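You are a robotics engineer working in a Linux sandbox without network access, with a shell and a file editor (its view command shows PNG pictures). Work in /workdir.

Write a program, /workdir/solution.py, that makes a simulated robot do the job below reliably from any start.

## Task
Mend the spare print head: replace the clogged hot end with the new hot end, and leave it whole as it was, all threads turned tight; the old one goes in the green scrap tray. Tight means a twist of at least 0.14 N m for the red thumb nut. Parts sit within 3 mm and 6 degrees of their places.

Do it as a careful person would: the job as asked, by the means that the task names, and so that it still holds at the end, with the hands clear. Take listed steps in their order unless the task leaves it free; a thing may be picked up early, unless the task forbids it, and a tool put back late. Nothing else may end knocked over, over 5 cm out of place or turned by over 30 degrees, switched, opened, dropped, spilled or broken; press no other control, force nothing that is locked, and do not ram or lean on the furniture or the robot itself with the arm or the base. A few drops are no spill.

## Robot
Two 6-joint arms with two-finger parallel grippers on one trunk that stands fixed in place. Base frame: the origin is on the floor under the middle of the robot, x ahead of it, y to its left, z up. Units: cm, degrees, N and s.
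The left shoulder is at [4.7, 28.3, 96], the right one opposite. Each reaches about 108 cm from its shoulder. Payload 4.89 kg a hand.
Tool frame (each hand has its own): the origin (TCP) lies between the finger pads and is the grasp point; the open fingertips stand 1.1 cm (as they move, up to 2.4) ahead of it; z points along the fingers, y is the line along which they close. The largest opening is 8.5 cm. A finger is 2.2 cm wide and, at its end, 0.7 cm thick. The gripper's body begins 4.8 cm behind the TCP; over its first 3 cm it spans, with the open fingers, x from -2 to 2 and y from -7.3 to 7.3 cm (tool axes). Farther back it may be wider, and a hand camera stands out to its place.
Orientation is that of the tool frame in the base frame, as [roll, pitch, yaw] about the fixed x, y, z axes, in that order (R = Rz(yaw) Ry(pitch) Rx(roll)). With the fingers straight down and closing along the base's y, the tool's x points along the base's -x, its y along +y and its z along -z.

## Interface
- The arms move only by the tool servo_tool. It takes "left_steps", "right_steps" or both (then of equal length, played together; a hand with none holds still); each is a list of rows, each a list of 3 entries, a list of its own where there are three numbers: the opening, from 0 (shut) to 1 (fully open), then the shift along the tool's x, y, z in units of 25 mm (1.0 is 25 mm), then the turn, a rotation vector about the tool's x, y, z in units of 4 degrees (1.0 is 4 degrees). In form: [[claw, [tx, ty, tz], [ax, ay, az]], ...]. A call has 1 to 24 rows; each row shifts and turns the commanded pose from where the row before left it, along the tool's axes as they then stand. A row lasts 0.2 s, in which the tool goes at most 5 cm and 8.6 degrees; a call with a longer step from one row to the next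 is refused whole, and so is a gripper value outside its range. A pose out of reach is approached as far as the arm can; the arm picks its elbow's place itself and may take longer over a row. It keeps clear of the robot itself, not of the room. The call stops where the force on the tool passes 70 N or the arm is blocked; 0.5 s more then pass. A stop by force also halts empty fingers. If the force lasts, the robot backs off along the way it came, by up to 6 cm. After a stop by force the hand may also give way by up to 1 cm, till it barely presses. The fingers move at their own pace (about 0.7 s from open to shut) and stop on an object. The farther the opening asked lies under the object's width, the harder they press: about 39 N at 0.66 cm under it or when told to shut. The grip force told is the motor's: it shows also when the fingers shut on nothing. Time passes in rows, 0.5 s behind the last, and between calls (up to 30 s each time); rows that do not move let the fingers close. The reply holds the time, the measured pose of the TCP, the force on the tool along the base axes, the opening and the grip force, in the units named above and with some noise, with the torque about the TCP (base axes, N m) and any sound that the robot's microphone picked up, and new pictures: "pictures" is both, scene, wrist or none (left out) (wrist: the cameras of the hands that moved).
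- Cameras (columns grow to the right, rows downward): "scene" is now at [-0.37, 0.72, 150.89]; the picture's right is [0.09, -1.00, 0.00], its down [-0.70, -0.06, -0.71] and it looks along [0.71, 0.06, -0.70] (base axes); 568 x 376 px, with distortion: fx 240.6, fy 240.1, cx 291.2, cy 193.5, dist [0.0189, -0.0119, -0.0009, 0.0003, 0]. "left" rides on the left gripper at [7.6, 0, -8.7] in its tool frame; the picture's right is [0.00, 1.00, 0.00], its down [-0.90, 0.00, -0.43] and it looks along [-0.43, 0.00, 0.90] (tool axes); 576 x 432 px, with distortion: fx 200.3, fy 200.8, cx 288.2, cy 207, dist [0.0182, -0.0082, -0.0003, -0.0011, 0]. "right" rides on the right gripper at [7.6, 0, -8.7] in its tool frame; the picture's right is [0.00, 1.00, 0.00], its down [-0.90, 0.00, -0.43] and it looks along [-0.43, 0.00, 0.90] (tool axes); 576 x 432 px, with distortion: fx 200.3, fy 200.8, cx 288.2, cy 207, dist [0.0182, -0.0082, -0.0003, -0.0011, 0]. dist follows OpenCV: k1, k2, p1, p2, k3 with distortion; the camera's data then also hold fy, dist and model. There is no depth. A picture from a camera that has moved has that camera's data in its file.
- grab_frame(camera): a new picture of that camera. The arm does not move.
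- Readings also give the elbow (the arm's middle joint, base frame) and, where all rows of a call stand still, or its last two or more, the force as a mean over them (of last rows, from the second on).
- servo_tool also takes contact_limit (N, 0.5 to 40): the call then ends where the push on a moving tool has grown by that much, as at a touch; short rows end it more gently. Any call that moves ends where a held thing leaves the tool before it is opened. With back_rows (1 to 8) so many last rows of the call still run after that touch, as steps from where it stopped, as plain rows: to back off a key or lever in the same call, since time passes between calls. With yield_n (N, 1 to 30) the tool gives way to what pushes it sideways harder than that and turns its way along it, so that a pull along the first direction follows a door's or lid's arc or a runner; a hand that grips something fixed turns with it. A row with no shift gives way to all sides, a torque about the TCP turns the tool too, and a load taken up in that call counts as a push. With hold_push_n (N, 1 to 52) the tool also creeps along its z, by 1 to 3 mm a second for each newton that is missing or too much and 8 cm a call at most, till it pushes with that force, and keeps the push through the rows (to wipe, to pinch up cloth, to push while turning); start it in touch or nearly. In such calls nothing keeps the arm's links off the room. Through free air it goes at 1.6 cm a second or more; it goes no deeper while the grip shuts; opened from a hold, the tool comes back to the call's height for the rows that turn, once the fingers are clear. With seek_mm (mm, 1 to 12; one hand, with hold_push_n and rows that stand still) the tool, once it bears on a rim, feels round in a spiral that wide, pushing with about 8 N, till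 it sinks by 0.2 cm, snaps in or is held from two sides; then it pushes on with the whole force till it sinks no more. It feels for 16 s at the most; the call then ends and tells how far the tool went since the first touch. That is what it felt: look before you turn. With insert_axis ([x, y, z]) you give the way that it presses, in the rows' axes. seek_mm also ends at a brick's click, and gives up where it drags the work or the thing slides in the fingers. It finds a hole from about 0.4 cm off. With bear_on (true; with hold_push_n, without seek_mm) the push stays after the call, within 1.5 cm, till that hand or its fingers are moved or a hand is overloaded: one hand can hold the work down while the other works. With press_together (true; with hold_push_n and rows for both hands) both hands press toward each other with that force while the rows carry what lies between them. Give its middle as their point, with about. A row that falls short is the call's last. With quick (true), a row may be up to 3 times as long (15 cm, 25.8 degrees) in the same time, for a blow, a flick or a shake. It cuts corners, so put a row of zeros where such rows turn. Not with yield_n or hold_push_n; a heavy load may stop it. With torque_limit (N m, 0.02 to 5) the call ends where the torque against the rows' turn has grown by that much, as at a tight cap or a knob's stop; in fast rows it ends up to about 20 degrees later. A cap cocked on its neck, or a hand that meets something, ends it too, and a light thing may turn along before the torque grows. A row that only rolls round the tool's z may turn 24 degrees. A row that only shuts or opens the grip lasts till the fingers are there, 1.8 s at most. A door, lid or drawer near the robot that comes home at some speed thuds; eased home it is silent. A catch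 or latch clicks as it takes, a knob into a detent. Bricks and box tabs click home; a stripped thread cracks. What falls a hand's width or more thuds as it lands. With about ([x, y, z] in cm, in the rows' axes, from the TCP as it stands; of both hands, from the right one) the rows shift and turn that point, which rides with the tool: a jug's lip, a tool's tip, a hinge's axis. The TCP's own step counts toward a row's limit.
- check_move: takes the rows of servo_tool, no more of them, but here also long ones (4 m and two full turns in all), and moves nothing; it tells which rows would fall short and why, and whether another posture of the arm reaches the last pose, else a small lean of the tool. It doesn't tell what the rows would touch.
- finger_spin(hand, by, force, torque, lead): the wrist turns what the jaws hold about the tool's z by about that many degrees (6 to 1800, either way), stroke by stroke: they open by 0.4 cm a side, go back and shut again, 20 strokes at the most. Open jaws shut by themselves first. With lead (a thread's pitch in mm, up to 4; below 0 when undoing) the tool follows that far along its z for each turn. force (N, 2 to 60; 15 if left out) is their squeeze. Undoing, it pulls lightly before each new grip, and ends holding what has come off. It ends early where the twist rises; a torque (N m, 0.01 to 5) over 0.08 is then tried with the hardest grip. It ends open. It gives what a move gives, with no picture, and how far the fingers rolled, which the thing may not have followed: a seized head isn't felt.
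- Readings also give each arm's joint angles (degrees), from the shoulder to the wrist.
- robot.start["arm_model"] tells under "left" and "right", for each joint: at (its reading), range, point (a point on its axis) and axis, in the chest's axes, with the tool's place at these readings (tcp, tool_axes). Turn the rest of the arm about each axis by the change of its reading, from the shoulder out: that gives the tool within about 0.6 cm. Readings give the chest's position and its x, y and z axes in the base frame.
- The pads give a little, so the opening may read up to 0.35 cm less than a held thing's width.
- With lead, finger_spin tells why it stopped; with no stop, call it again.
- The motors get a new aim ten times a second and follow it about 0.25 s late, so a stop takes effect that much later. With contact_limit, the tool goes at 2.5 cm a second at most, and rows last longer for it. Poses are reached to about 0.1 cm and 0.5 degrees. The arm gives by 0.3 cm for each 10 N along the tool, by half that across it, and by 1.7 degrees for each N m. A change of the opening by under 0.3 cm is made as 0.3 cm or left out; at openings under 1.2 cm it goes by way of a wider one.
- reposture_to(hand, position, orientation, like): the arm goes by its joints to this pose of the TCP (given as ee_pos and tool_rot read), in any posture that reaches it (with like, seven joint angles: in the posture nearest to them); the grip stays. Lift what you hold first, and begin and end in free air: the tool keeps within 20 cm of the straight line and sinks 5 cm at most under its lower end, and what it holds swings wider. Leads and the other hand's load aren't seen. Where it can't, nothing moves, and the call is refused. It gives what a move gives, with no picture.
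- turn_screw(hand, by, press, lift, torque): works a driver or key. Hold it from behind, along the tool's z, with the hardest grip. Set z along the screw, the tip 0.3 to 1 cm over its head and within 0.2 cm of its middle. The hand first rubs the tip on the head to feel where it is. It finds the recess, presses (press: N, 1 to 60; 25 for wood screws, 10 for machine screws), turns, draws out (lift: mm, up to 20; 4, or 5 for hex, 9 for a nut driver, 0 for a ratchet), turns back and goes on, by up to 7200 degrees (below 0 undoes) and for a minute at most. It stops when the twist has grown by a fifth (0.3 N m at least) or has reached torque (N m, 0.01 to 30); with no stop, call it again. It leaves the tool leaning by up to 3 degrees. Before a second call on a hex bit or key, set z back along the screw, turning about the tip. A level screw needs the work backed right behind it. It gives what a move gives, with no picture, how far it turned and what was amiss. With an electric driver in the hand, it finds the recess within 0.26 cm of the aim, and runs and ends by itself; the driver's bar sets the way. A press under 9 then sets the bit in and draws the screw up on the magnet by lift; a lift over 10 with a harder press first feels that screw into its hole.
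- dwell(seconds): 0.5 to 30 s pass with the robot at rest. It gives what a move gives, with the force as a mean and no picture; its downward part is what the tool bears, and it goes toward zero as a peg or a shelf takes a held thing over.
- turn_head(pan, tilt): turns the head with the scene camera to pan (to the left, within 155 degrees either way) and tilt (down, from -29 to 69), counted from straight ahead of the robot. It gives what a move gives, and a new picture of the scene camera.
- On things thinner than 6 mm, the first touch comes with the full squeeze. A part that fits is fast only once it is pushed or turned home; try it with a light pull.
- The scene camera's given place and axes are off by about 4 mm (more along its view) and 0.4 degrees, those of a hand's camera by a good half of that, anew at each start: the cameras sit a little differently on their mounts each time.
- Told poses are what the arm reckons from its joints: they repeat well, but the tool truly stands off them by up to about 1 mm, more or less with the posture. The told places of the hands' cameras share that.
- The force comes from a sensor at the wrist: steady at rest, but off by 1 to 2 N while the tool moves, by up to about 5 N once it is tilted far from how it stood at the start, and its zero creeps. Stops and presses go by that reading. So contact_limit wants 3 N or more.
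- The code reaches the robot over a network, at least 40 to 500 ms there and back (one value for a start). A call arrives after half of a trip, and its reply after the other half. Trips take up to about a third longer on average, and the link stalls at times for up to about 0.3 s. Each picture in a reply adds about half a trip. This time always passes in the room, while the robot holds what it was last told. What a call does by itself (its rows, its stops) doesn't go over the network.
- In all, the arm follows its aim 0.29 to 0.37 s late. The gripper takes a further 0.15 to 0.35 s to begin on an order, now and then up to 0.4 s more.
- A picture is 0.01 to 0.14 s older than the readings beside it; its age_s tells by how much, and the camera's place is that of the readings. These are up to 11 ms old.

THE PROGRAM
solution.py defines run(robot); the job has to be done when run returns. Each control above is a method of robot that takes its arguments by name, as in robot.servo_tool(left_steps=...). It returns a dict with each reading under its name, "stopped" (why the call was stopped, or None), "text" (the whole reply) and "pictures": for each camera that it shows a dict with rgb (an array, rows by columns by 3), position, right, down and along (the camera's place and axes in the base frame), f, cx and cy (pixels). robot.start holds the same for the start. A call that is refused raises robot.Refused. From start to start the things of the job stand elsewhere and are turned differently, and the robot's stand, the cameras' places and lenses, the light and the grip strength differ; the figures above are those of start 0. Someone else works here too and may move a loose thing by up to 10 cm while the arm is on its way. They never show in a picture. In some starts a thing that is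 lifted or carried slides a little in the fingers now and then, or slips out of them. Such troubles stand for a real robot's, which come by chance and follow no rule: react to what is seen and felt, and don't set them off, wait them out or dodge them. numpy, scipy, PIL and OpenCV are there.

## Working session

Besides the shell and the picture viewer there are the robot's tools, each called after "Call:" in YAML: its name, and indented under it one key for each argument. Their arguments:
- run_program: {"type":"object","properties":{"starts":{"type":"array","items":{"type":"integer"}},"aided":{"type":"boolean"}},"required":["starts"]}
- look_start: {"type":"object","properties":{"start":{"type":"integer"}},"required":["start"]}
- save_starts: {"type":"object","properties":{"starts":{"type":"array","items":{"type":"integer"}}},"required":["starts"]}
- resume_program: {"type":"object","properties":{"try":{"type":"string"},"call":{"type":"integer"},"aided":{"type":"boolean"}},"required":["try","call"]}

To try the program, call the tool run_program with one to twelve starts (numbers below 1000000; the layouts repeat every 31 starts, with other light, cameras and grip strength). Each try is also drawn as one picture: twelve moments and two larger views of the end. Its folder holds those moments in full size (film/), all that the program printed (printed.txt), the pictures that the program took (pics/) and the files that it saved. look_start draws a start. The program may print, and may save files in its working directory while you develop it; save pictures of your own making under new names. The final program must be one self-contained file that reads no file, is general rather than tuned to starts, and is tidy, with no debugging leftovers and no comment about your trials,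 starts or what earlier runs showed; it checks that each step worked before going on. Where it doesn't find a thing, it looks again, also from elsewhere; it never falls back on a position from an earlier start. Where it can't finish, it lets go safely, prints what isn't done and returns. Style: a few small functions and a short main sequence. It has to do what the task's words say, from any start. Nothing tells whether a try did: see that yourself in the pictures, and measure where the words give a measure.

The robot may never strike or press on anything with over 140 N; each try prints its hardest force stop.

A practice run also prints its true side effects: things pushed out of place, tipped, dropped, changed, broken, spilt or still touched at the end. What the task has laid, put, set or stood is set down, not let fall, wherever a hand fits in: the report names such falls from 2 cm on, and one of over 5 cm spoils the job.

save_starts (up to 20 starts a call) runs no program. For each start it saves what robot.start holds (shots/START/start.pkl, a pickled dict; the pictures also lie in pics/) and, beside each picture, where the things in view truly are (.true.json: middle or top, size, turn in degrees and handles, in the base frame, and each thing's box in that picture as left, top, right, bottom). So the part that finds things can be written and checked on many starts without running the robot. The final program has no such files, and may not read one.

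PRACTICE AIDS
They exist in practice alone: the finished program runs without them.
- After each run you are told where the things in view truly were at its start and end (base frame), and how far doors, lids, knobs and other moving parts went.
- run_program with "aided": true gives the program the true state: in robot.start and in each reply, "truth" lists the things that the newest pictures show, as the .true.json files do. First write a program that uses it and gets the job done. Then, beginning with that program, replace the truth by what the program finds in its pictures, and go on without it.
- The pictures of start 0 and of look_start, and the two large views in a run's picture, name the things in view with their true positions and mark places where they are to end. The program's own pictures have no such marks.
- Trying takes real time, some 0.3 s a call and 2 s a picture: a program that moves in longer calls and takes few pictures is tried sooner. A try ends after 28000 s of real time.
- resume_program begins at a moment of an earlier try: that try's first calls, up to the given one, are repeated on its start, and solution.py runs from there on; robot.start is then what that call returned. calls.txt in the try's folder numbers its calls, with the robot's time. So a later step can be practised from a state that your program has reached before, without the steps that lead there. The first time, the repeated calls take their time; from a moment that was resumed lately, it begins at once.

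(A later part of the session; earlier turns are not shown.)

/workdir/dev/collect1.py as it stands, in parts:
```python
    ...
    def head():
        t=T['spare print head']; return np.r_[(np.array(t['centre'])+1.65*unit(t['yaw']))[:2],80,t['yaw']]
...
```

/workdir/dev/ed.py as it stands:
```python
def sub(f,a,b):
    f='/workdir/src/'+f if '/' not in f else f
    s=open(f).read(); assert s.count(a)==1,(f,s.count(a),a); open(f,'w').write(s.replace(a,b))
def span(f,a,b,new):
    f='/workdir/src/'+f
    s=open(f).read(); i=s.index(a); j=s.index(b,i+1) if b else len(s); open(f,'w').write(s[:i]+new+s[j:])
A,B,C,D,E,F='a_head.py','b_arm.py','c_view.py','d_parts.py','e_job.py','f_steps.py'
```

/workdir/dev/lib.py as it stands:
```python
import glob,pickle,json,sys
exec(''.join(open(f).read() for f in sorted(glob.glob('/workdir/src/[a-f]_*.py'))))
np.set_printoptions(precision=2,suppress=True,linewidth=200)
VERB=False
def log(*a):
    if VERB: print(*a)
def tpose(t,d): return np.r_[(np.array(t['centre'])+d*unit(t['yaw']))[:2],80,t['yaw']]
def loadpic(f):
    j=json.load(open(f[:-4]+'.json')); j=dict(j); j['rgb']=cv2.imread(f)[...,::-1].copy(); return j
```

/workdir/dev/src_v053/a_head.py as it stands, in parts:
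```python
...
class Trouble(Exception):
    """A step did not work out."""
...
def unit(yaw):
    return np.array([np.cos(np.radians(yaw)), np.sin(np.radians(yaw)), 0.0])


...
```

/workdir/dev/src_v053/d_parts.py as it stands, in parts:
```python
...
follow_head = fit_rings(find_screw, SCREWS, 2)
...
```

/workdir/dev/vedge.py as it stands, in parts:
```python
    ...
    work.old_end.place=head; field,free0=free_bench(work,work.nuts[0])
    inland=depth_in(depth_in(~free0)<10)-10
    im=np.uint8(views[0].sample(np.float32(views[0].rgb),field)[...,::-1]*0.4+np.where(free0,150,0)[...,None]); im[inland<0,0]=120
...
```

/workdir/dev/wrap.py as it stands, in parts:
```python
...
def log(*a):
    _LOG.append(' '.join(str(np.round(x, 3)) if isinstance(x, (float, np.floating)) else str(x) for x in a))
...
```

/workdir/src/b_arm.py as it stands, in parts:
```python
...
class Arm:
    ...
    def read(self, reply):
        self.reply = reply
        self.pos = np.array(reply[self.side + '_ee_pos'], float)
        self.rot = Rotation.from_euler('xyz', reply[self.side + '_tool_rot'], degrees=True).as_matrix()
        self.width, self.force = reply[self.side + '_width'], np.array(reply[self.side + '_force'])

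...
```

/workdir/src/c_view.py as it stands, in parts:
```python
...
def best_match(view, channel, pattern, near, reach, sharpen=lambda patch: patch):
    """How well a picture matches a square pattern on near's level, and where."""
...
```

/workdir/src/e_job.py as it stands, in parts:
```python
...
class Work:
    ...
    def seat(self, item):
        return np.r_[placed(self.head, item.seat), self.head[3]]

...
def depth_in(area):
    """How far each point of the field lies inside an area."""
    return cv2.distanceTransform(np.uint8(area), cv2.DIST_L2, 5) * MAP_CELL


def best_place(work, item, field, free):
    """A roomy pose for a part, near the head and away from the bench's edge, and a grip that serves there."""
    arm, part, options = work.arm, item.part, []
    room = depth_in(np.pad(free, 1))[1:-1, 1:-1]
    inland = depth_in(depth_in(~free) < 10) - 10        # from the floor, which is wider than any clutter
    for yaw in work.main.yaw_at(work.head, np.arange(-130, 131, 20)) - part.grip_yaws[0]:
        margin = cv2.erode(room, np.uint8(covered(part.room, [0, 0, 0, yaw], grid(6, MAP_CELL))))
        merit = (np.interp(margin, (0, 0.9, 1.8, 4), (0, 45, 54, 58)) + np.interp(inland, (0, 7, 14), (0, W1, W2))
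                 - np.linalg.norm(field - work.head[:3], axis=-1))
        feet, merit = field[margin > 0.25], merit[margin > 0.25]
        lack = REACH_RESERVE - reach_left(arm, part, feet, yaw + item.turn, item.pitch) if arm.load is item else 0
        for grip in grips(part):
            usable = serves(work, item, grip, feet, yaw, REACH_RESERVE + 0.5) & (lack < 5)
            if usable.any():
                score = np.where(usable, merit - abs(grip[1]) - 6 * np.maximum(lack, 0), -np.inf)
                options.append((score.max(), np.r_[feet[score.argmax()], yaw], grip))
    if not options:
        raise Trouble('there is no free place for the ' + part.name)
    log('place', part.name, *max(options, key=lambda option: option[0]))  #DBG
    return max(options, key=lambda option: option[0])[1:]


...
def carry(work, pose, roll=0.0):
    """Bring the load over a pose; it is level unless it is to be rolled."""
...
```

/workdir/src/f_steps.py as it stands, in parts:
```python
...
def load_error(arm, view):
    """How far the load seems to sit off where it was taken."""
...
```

View /tmp/m.png

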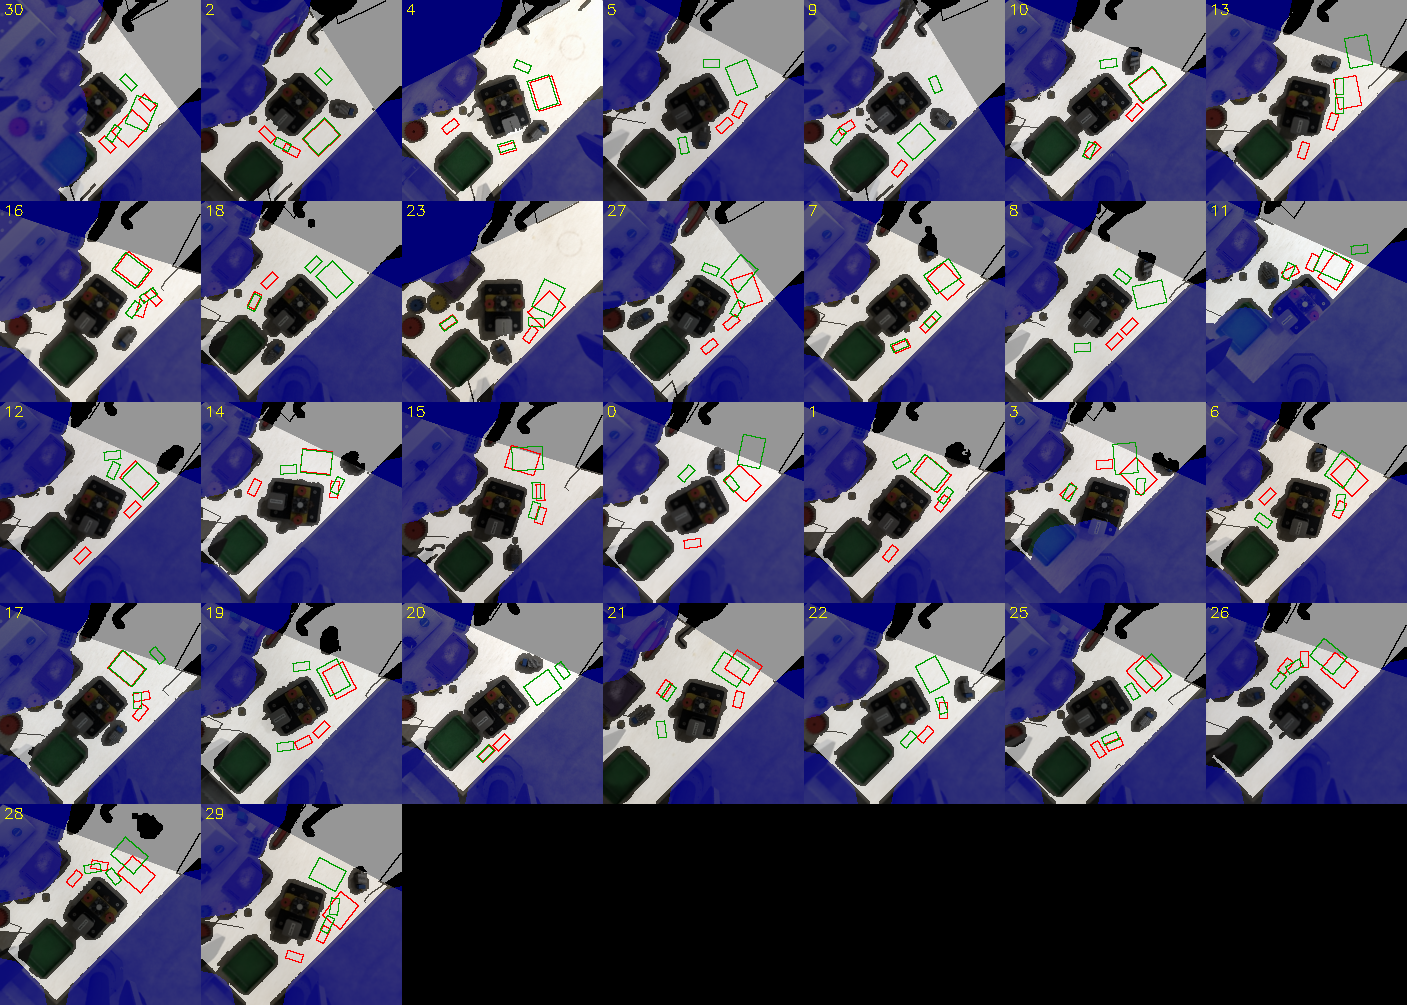

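```bash
cd /workdir && python - <<'E'
exec(open('/workdir/dev/ed.py').read())
sub(E,'''def best_place(work, item, field, free):
''','''def edge_distance(field, free):
    """How far each point of the field is from the floor, the wide area without bench that is nearest to the robot."""
    _, areas = cv2.connectedComponents(np.uint8(depth_in(~free) > 10))
    nearest = np.where(areas > 0, np.linalg.norm(field, axis=-1), np.inf).argmin()
    return depth_in(areas != areas.flat[nearest]) - 10


def best_place(work, item, field, free):
''')
sub(E,'''    room = depth_in(np.pad(free, 1))[1:-1, 1:-1]
    inland = depth_in(depth_in(~free) < 10) - 10        # from the floor, which is wider than any clutter
''','''    room, inland = depth_in(np.pad(free, 1))[1:-1, 1:-1], edge_distance(field, free)
''')
E
sed -i 's/inland=depth_in(depth_in(~free0)<10)-10/inland=edge_distance(field,free0)/' dev/vedge.py; python dev/vedge.py "(14,21)" | sed 's/  */ /g'
```

```text
30l 7.2/1.9/13/0 7.6/3.4/14/6 5.8/2.1/12/0 | 8.3/1.9/11/0 16.3/1.9/10/12 6.6/1.9/13/0
 2l 9.1/2.5/15/0 17.5/1.6/14/0 5.5/2.1/13/0 | 12.3/1.9/14/0 18.0/1.5/14/0 5.8/1.9/12/0
 4l 6.2/2.4/14/0 23.0/2.1/17/0 10.0/2.6/13/6 | 23.0/2.1/17/0 6.8/1.8/14/0 10.6/2.2/13/6
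 5r 3.3/1.7/10/0 3.3/1.5/11/0 9.6/2.7/13/0 | 3.3/1.7/10/0 18.8/1.8/11/12 9.6/2.8/13/0
 9l 23.5/1.9/19/0 3.4/1.9/20/0 5.5/1.9/13/0 | 23.5/1.9/19/0 24.2/1.9/25/0 5.5/1.9/13/0
10r 3.3/1.9/15/0 2.4/1.1/ 9/0 5.4/1.5/13/0 | 20.1/1.0/14/6 21.5/1.9/11/12 5.5/1.5/13/0
13r 3.9/1.5/10/0 3.9/1.9/15/0 7.0/1.5/13/0 | 9.7/2.1/11/0 22.8/2.1/18/0 13.5/2.2/21/0
16r 7.2/3.5/12/0 7.0/2.1/16/0 17.1/3.7/14/0 | 8.7/1.9/10/0 24.0/1.7/17/0 16.7/4.0/14/0
18r 18.6/2.2/14/6 19.8/2.8/11/12 6.4/1.7/12/0 | 18.6/2.2/14/6 19.8/2.8/11/12 6.4/1.7/12/0
23l 22.6/1.9/17/0 3.0/1.3/13/0 4.9/1.5/13/6 | 22.6/1.9/17/0 23.7/1.9/23/0 7.9/2.2/13/12
27l 3.7/2.3/10/0 3.3/1.9/14/0 7.2/1.6/13/6 | 22.2/1.5/11/6 5.5/1.9/10/0 12.5/1.9/14/12
 7r 3.0/1.9/10/0 4.1/2.1/14/0 8.5/2.8/14/0 | 22.6/1.5/10/6 22.2/1.5/17/0 10.0/2.5/14/0
 8r 3.7/2.3/10/0 3.7/2.3/12/0 6.2/0.8/13/0 | 20.1/1.8/15/0 8.9/1.9/15/0 6.2/0.8/13/0
11r 7.5/1.1/12/18 4.9/1.1/10/12 5.4/1.1/13/6 | 5.3/0.9/10/18 4.9/2.5/22/12 7.2/1.9/13/12
12r 2.4/1.3/10/0 3.0/1.9/17/0 7.5/1.9/13/0 | 14.6/1.3/10/12 21.3/1.7/11/12 6.6/1.9/14/0
14r 4.3/1.9/11/0 21.5/1.8/15/0 13.9/2.4/13/0 | 21.5/1.8/15/0 18.1/1.2/11/0 13.8/2.1/13/0
15r 6.2/4.0/12/0 11.0/2.9/12/0 21.5/3.8/14/0 | 12.5/1.8/11/0 14.7/3.9/18/0 22.2/2.8/13/0
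 0r 4.3/1.8/13/0 20.2/1.5/10/0 6.4/1.9/13/0 | 20.2/1.5/10/0 22.2/1.6/13/0 7.9/2.6/15/0
 1r 3.0/1.7/11/0 3.4/1.8/16/0 11.2/1.9/12/0 | 20.7/1.3/11/6 21.7/1.9/11/12 12.1/1.9/12/0
 3r 9.8/2.3/12/6 16.9/2.4/11/12 7.1/1.3/13/0 | 9.8/2.3/12/6 16.9/2.4/11/12 7.1/1.3/13/0
 6r 3.7/1.9/10/0 21.5/1.7/12/0 8.2/3.2/15/0 | 21.5/1.7/12/0 17.7/1.3/14/0 11.1/1.9/14/0
17r 4.7/3.2/12/0 7.9/1.8/12/0 16.9/2.8/13/0 | 7.9/1.8/11/0 23.0/1.8/17/0 16.7/2.9/13/0
19r 3.2/1.9/10/0 4.3/2.5/12/0 9.6/3.1/13/0 | 22.3/1.7/10/6 20.2/1.8/12/6 11.2/2.2/13/0
20r 3.0/1.8/16/0 2.2/1.1/12/0 5.1/1.1/13/0 | 21.1/1.7/11/18 3.3/1.8/16/0 5.1/1.1/13/0
21r 21.9/3.4/13/0 4.1/1.8/11/0 9.7/3.8/16/0 | 21.9/3.4/13/0 13.9/1.9/15/0 12.1/1.9/13/0
22r 4.3/2.9/11/0 5.5/2.7/12/0 15.4/1.6/12/0 | 7.0/2.2/11/0 6.8/1.8/11/0 15.4/1.6/12/0
25r 25.5/3.9/13/0 20.8/1.9/14/0 45.4/4.0/15/0 | 25.5/3.9/13/0 20.8/1.9/14/0 45.4/4.0/15/0
26r 20.9/3.6/13/0 18.4/2.7/13/0 8.7/3.8/14/0 | 20.9/3.6/13/0 20.5/1.9/12/0 14.2/4.0/15/0
28r 21.7/2.3/11/0 19.0/2.2/12/0 9.6/4.0/14/0 | 21.7/2.3/11/0 20.1/1.5/11/0 14.2/3.9/15/0
29r 3.3/1.5/11/0 4.7/2.1/16/0 4.7/0.8/12/0 | 6.8/1.8/10/0 19.2/1.3/15/0 15.0/1.3/12/12
```

View /tmp/m.png

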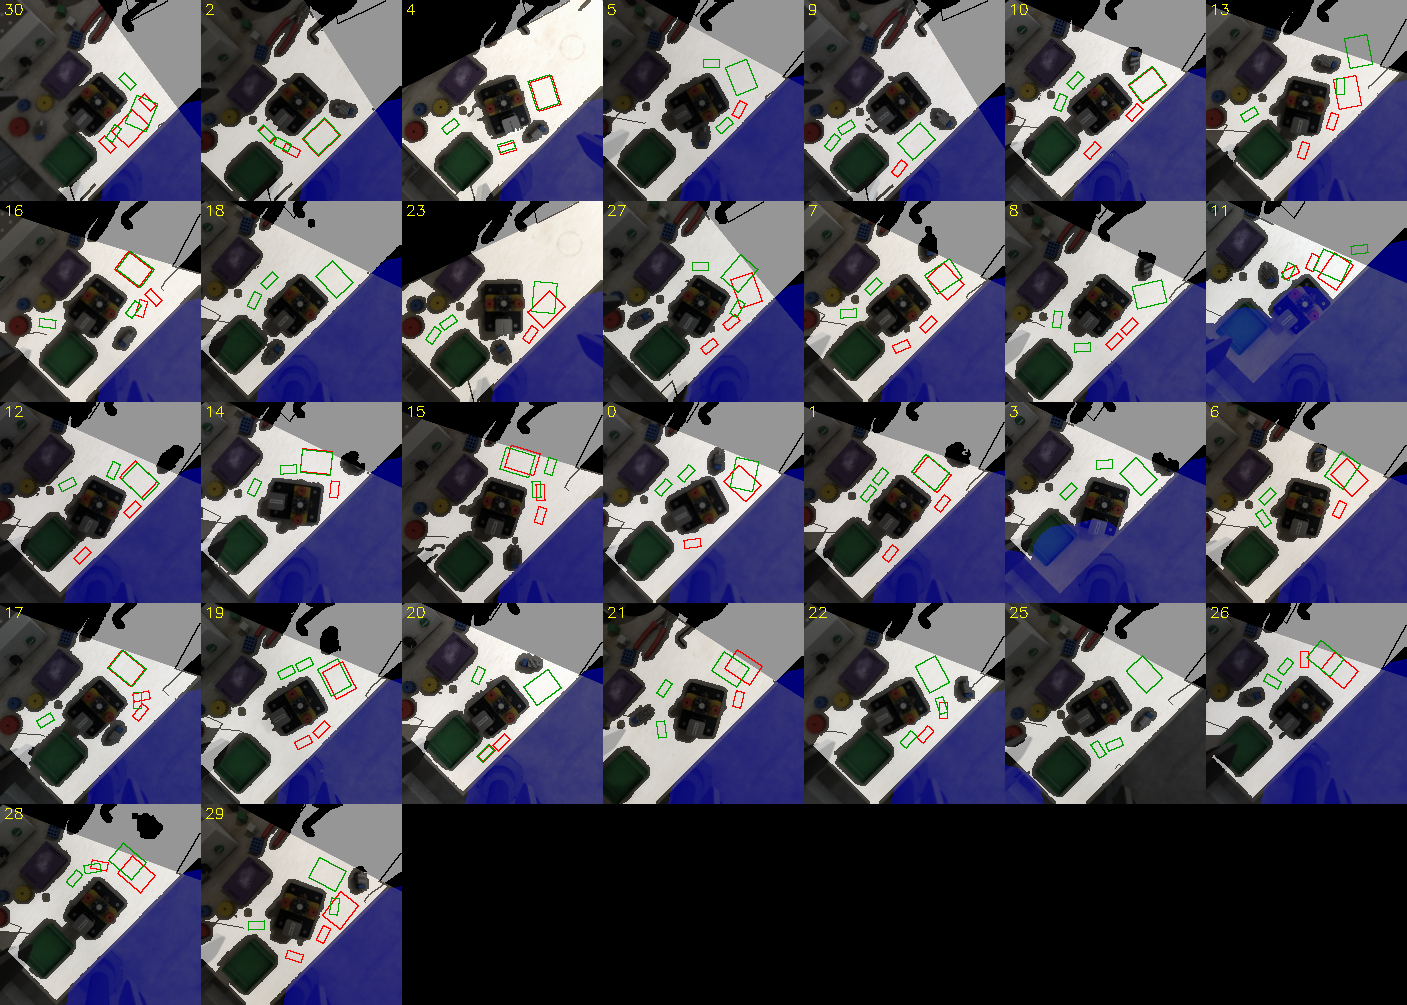

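```bash
cd /workdir && python - <<'E'
exec(open('/workdir/dev/ed.py').read())
span(E,'def edge_distance','def best_place','''def edge_distance(work, field, free):
    """How far each point of the field is from the floor: any wide area without bench on the robot's side."""
    _, areas = cv2.connectedComponents(np.uint8(depth_in(~free) > 10))
    nearer = np.linalg.norm(field, axis=-1) < np.linalg.norm(work.head[:3])
    return depth_in(~np.isin(areas, areas[nearer & (areas > 0)])) - 10


''')
sub(E,"edge_distance(field, free)\n","edge_distance(work, field, free)\n")
E
sed -i 's/edge_distance(field,free0)/edge_distance(work,field,free0)/' dev/vedge.py; python dev/vedge.py "(14,21)" | sed 's/  */ /g; s/\(...\).*|/\1/' | paste - - -; sed -n '/^def bring_to_seat/,/^def put_on/p' src/f_steps.py
```

```text
30l 8.3/1.9/11/0 13.7/1.9/10/12 6.6/1.9/13/0	 2l 12.3/1.9/14/0 18.0/1.5/14/0 5.8/1.9/12/0	 4l 13.9/1.9/17/0 6.8/1.8/14/0 10.6/2.2/13/6
 5r 3.3/1.7/10/0 18.8/1.8/11/12 9.6/2.8/13/0	 9l 14.1/1.9/19/0 11.2/1.9/11/12 5.5/1.9/13/0	10r 20.1/1.0/14/6 21.5/1.9/11/12 5.5/1.5/13/0
13r 9.7/2.1/11/0 14.0/2.1/18/0 13.5/2.2/21/0	16r 8.7/1.9/10/0 8.5/1.9/15/0 17.5/2.8/13/0	18r 18.6/2.2/14/6 19.8/2.8/11/12 6.4/1.7/12/0
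23l 14.3/1.9/17/0 4.3/1.7/12/0 7.0/2.1/14/12	27l 22.2/1.5/11/6 5.5/1.9/10/0 12.5/1.9/14/12	 7r 22.6/1.5/10/6 15.7/1.5/17/0 10.0/2.5/14/0
 8r 20.1/1.8/15/0 8.9/1.9/15/0 6.2/0.8/13/0	11r 5.3/0.9/10/18 4.9/2.5/22/12 7.2/1.9/13/12	12r 14.6/1.3/10/12 21.3/1.7/11/12 6.6/1.9/14/0
14r 21.5/1.8/15/0 18.1/1.2/11/0 13.8/2.1/13/0	15r 12.5/1.8/11/0 14.7/3.9/18/0 22.2/2.8/13/0	 0r 20.2/1.5/10/0 22.2/1.6/13/0 7.9/2.6/15/0
 1r 20.7/1.3/11/6 21.7/1.9/11/12 12.1/1.9/12/0	 3r 9.8/2.3/12/6 16.9/2.4/11/12 7.1/1.3/13/0	 6r 21.5/1.7/12/0 17.7/1.3/14/0 11.1/1.9/14/0
17r 7.9/1.8/11/0 14.0/1.8/17/0 16.7/2.9/13/0	19r 22.3/1.7/10/6 20.2/1.8/12/6 11.2/2.2/13/0	20r 21.1/1.7/11/18 3.3/1.8/16/0 5.1/1.1/13/0
21r 21.9/3.4/13/0 13.9/1.9/15/0 12.1/1.9/13/0	22r 7.0/2.2/11/0 6.8/1.8/11/0 15.4/1.6/12/0	25r 8.2/1.9/11/0 13.5/1.0/ 9/0 13.1/3.7/17/0
26r 20.9/3.6/13/0 20.5/1.9/12/0 14.2/4.0/15/0	28r 21.7/2.3/11/0 20.1/1.5/11/0 14.2/3.9/15/0	29r 6.8/1.8/10/0 18.8/1.3/15/0 15.0/1.3/12/12
def bring_to_seat(work, item):
    """Take a part from the bench and hold it over its seat, knowing just where both are."""
    arm = work.arm
    bring_near(work)
    grip = serving_grip(work, item)
    if grip is None:
        raise Trouble('no grip takes the %s to the head' % item.part.name)
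    item.failed += ('upright',)
    log('grip', item.part.name, grip)  #DBG
    grasp(work, item, grip, slack=0.6)
    item.held.origin += load_error(arm, arm.view()) @ arm.rot
    rise(work)
    carry(work, work.seat(item))
    view = arm.view()
    if np.linalg.norm(load_error(arm, view)) > 0.17:
        raise Trouble('the %s has slid in the fingers' % item.part.name)
    head = follow_head(view, work.head, 0.9)
    log('follow', None if head is None else head - work.head, best_match.scores)  #DBG
    if head is None:
        raise Trouble('the print head is not where it was')
    work.head = head


def put_on(work, item):
```

```bash
cd /workdir && python - <<'E'
exec(open('/workdir/dev/ed.py').read())
sub(E,"(0, W1, W2)","(0, 14, 21)")
span(F,"    carry(work, work.seat(item))\n    view = arm.view()","def put_on",'''    for back in (0.0, 1.2):     # from right above, the load may hide one of the head's screws
        carry(work, work.seat(item) - np.r_[back * unit(arm.yaw), 0])
        view = arm.view()
        if np.linalg.norm(load_error(arm, view)) > 0.17:
            raise Trouble('the %s has slid in the fingers' % item.part.name)
        head = follow_head(view, work.head, 0.9)
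        log('follow', back, None if head is None else head - work.head, best_match.scores)  #DBG
        if head is not None:
            work.head = head
            return
    raise Trouble('the print head is not where it was')


''')
E
./build.sh; sed -n '/^def depth_in/,/^def open_place/p' src/e_job.py
```

```text
1495 solution.py
def depth_in(area):
    """How far each point of the field lies inside an area."""
    return cv2.distanceTransform(np.uint8(area), cv2.DIST_L2, 5) * MAP_CELL


def edge_distance(work, field, free):
    """How far each point of the field is from the floor: any wide area without bench on the robot's side."""
    _, areas = cv2.connectedComponents(np.uint8(depth_in(~free) > 10))
    nearer = np.linalg.norm(field, axis=-1) < np.linalg.norm(work.head[:3])
    return depth_in(~np.isin(areas, areas[nearer & (areas > 0)])) - 10


def best_place(work, item, field, free):
    """A roomy pose for a part, near the head and away from the bench's edge, and a grip that serves there."""
    arm, part, options = work.arm, item.part, []
    room, inland = depth_in(np.pad(free, 1))[1:-1, 1:-1], edge_distance(work, field, free)
    for yaw in work.main.yaw_at(work.head, np.arange(-130, 131, 20)) - part.grip_yaws[0]:
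        margin = cv2.erode(room, np.uint8(covered(part.room, [0, 0, 0, yaw], grid(6, MAP_CELL))))
        merit = (np.interp(margin, (0, 0.9, 1.8, 4), (0, 45, 54, 58)) + np.interp(inland, (0, 7, 14), (0, 14, 21))
                 - np.linalg.norm(field - work.head[:3], axis=-1))
        feet, merit = field[margin > 0.25], merit[margin > 0.25]
        lack = REACH_RESERVE - reach_left(arm, part, feet, yaw + item.turn, item.pitch) if arm.load is item else 0
        for grip in grips(part):
            usable = serves(work, item, grip, feet, yaw, REACH_RESERVE + 0.5) & (lack < 5)
            if usable.any():
                score = np.where(usable, merit - abs(grip[1]) - 6 * np.maximum(lack, 0), -np.inf)
                options.append((score.max(), np.r_[feet[score.argmax()], yaw], grip))
    if not options:
        raise Trouble('there is no free place for the ' + part.name)
    log('place', part.name, *max(options, key=lambda option: option[0]))  #DBG
    return max(options, key=lambda option: option[0])[1:]


def open_place(work, part, field, free):
```

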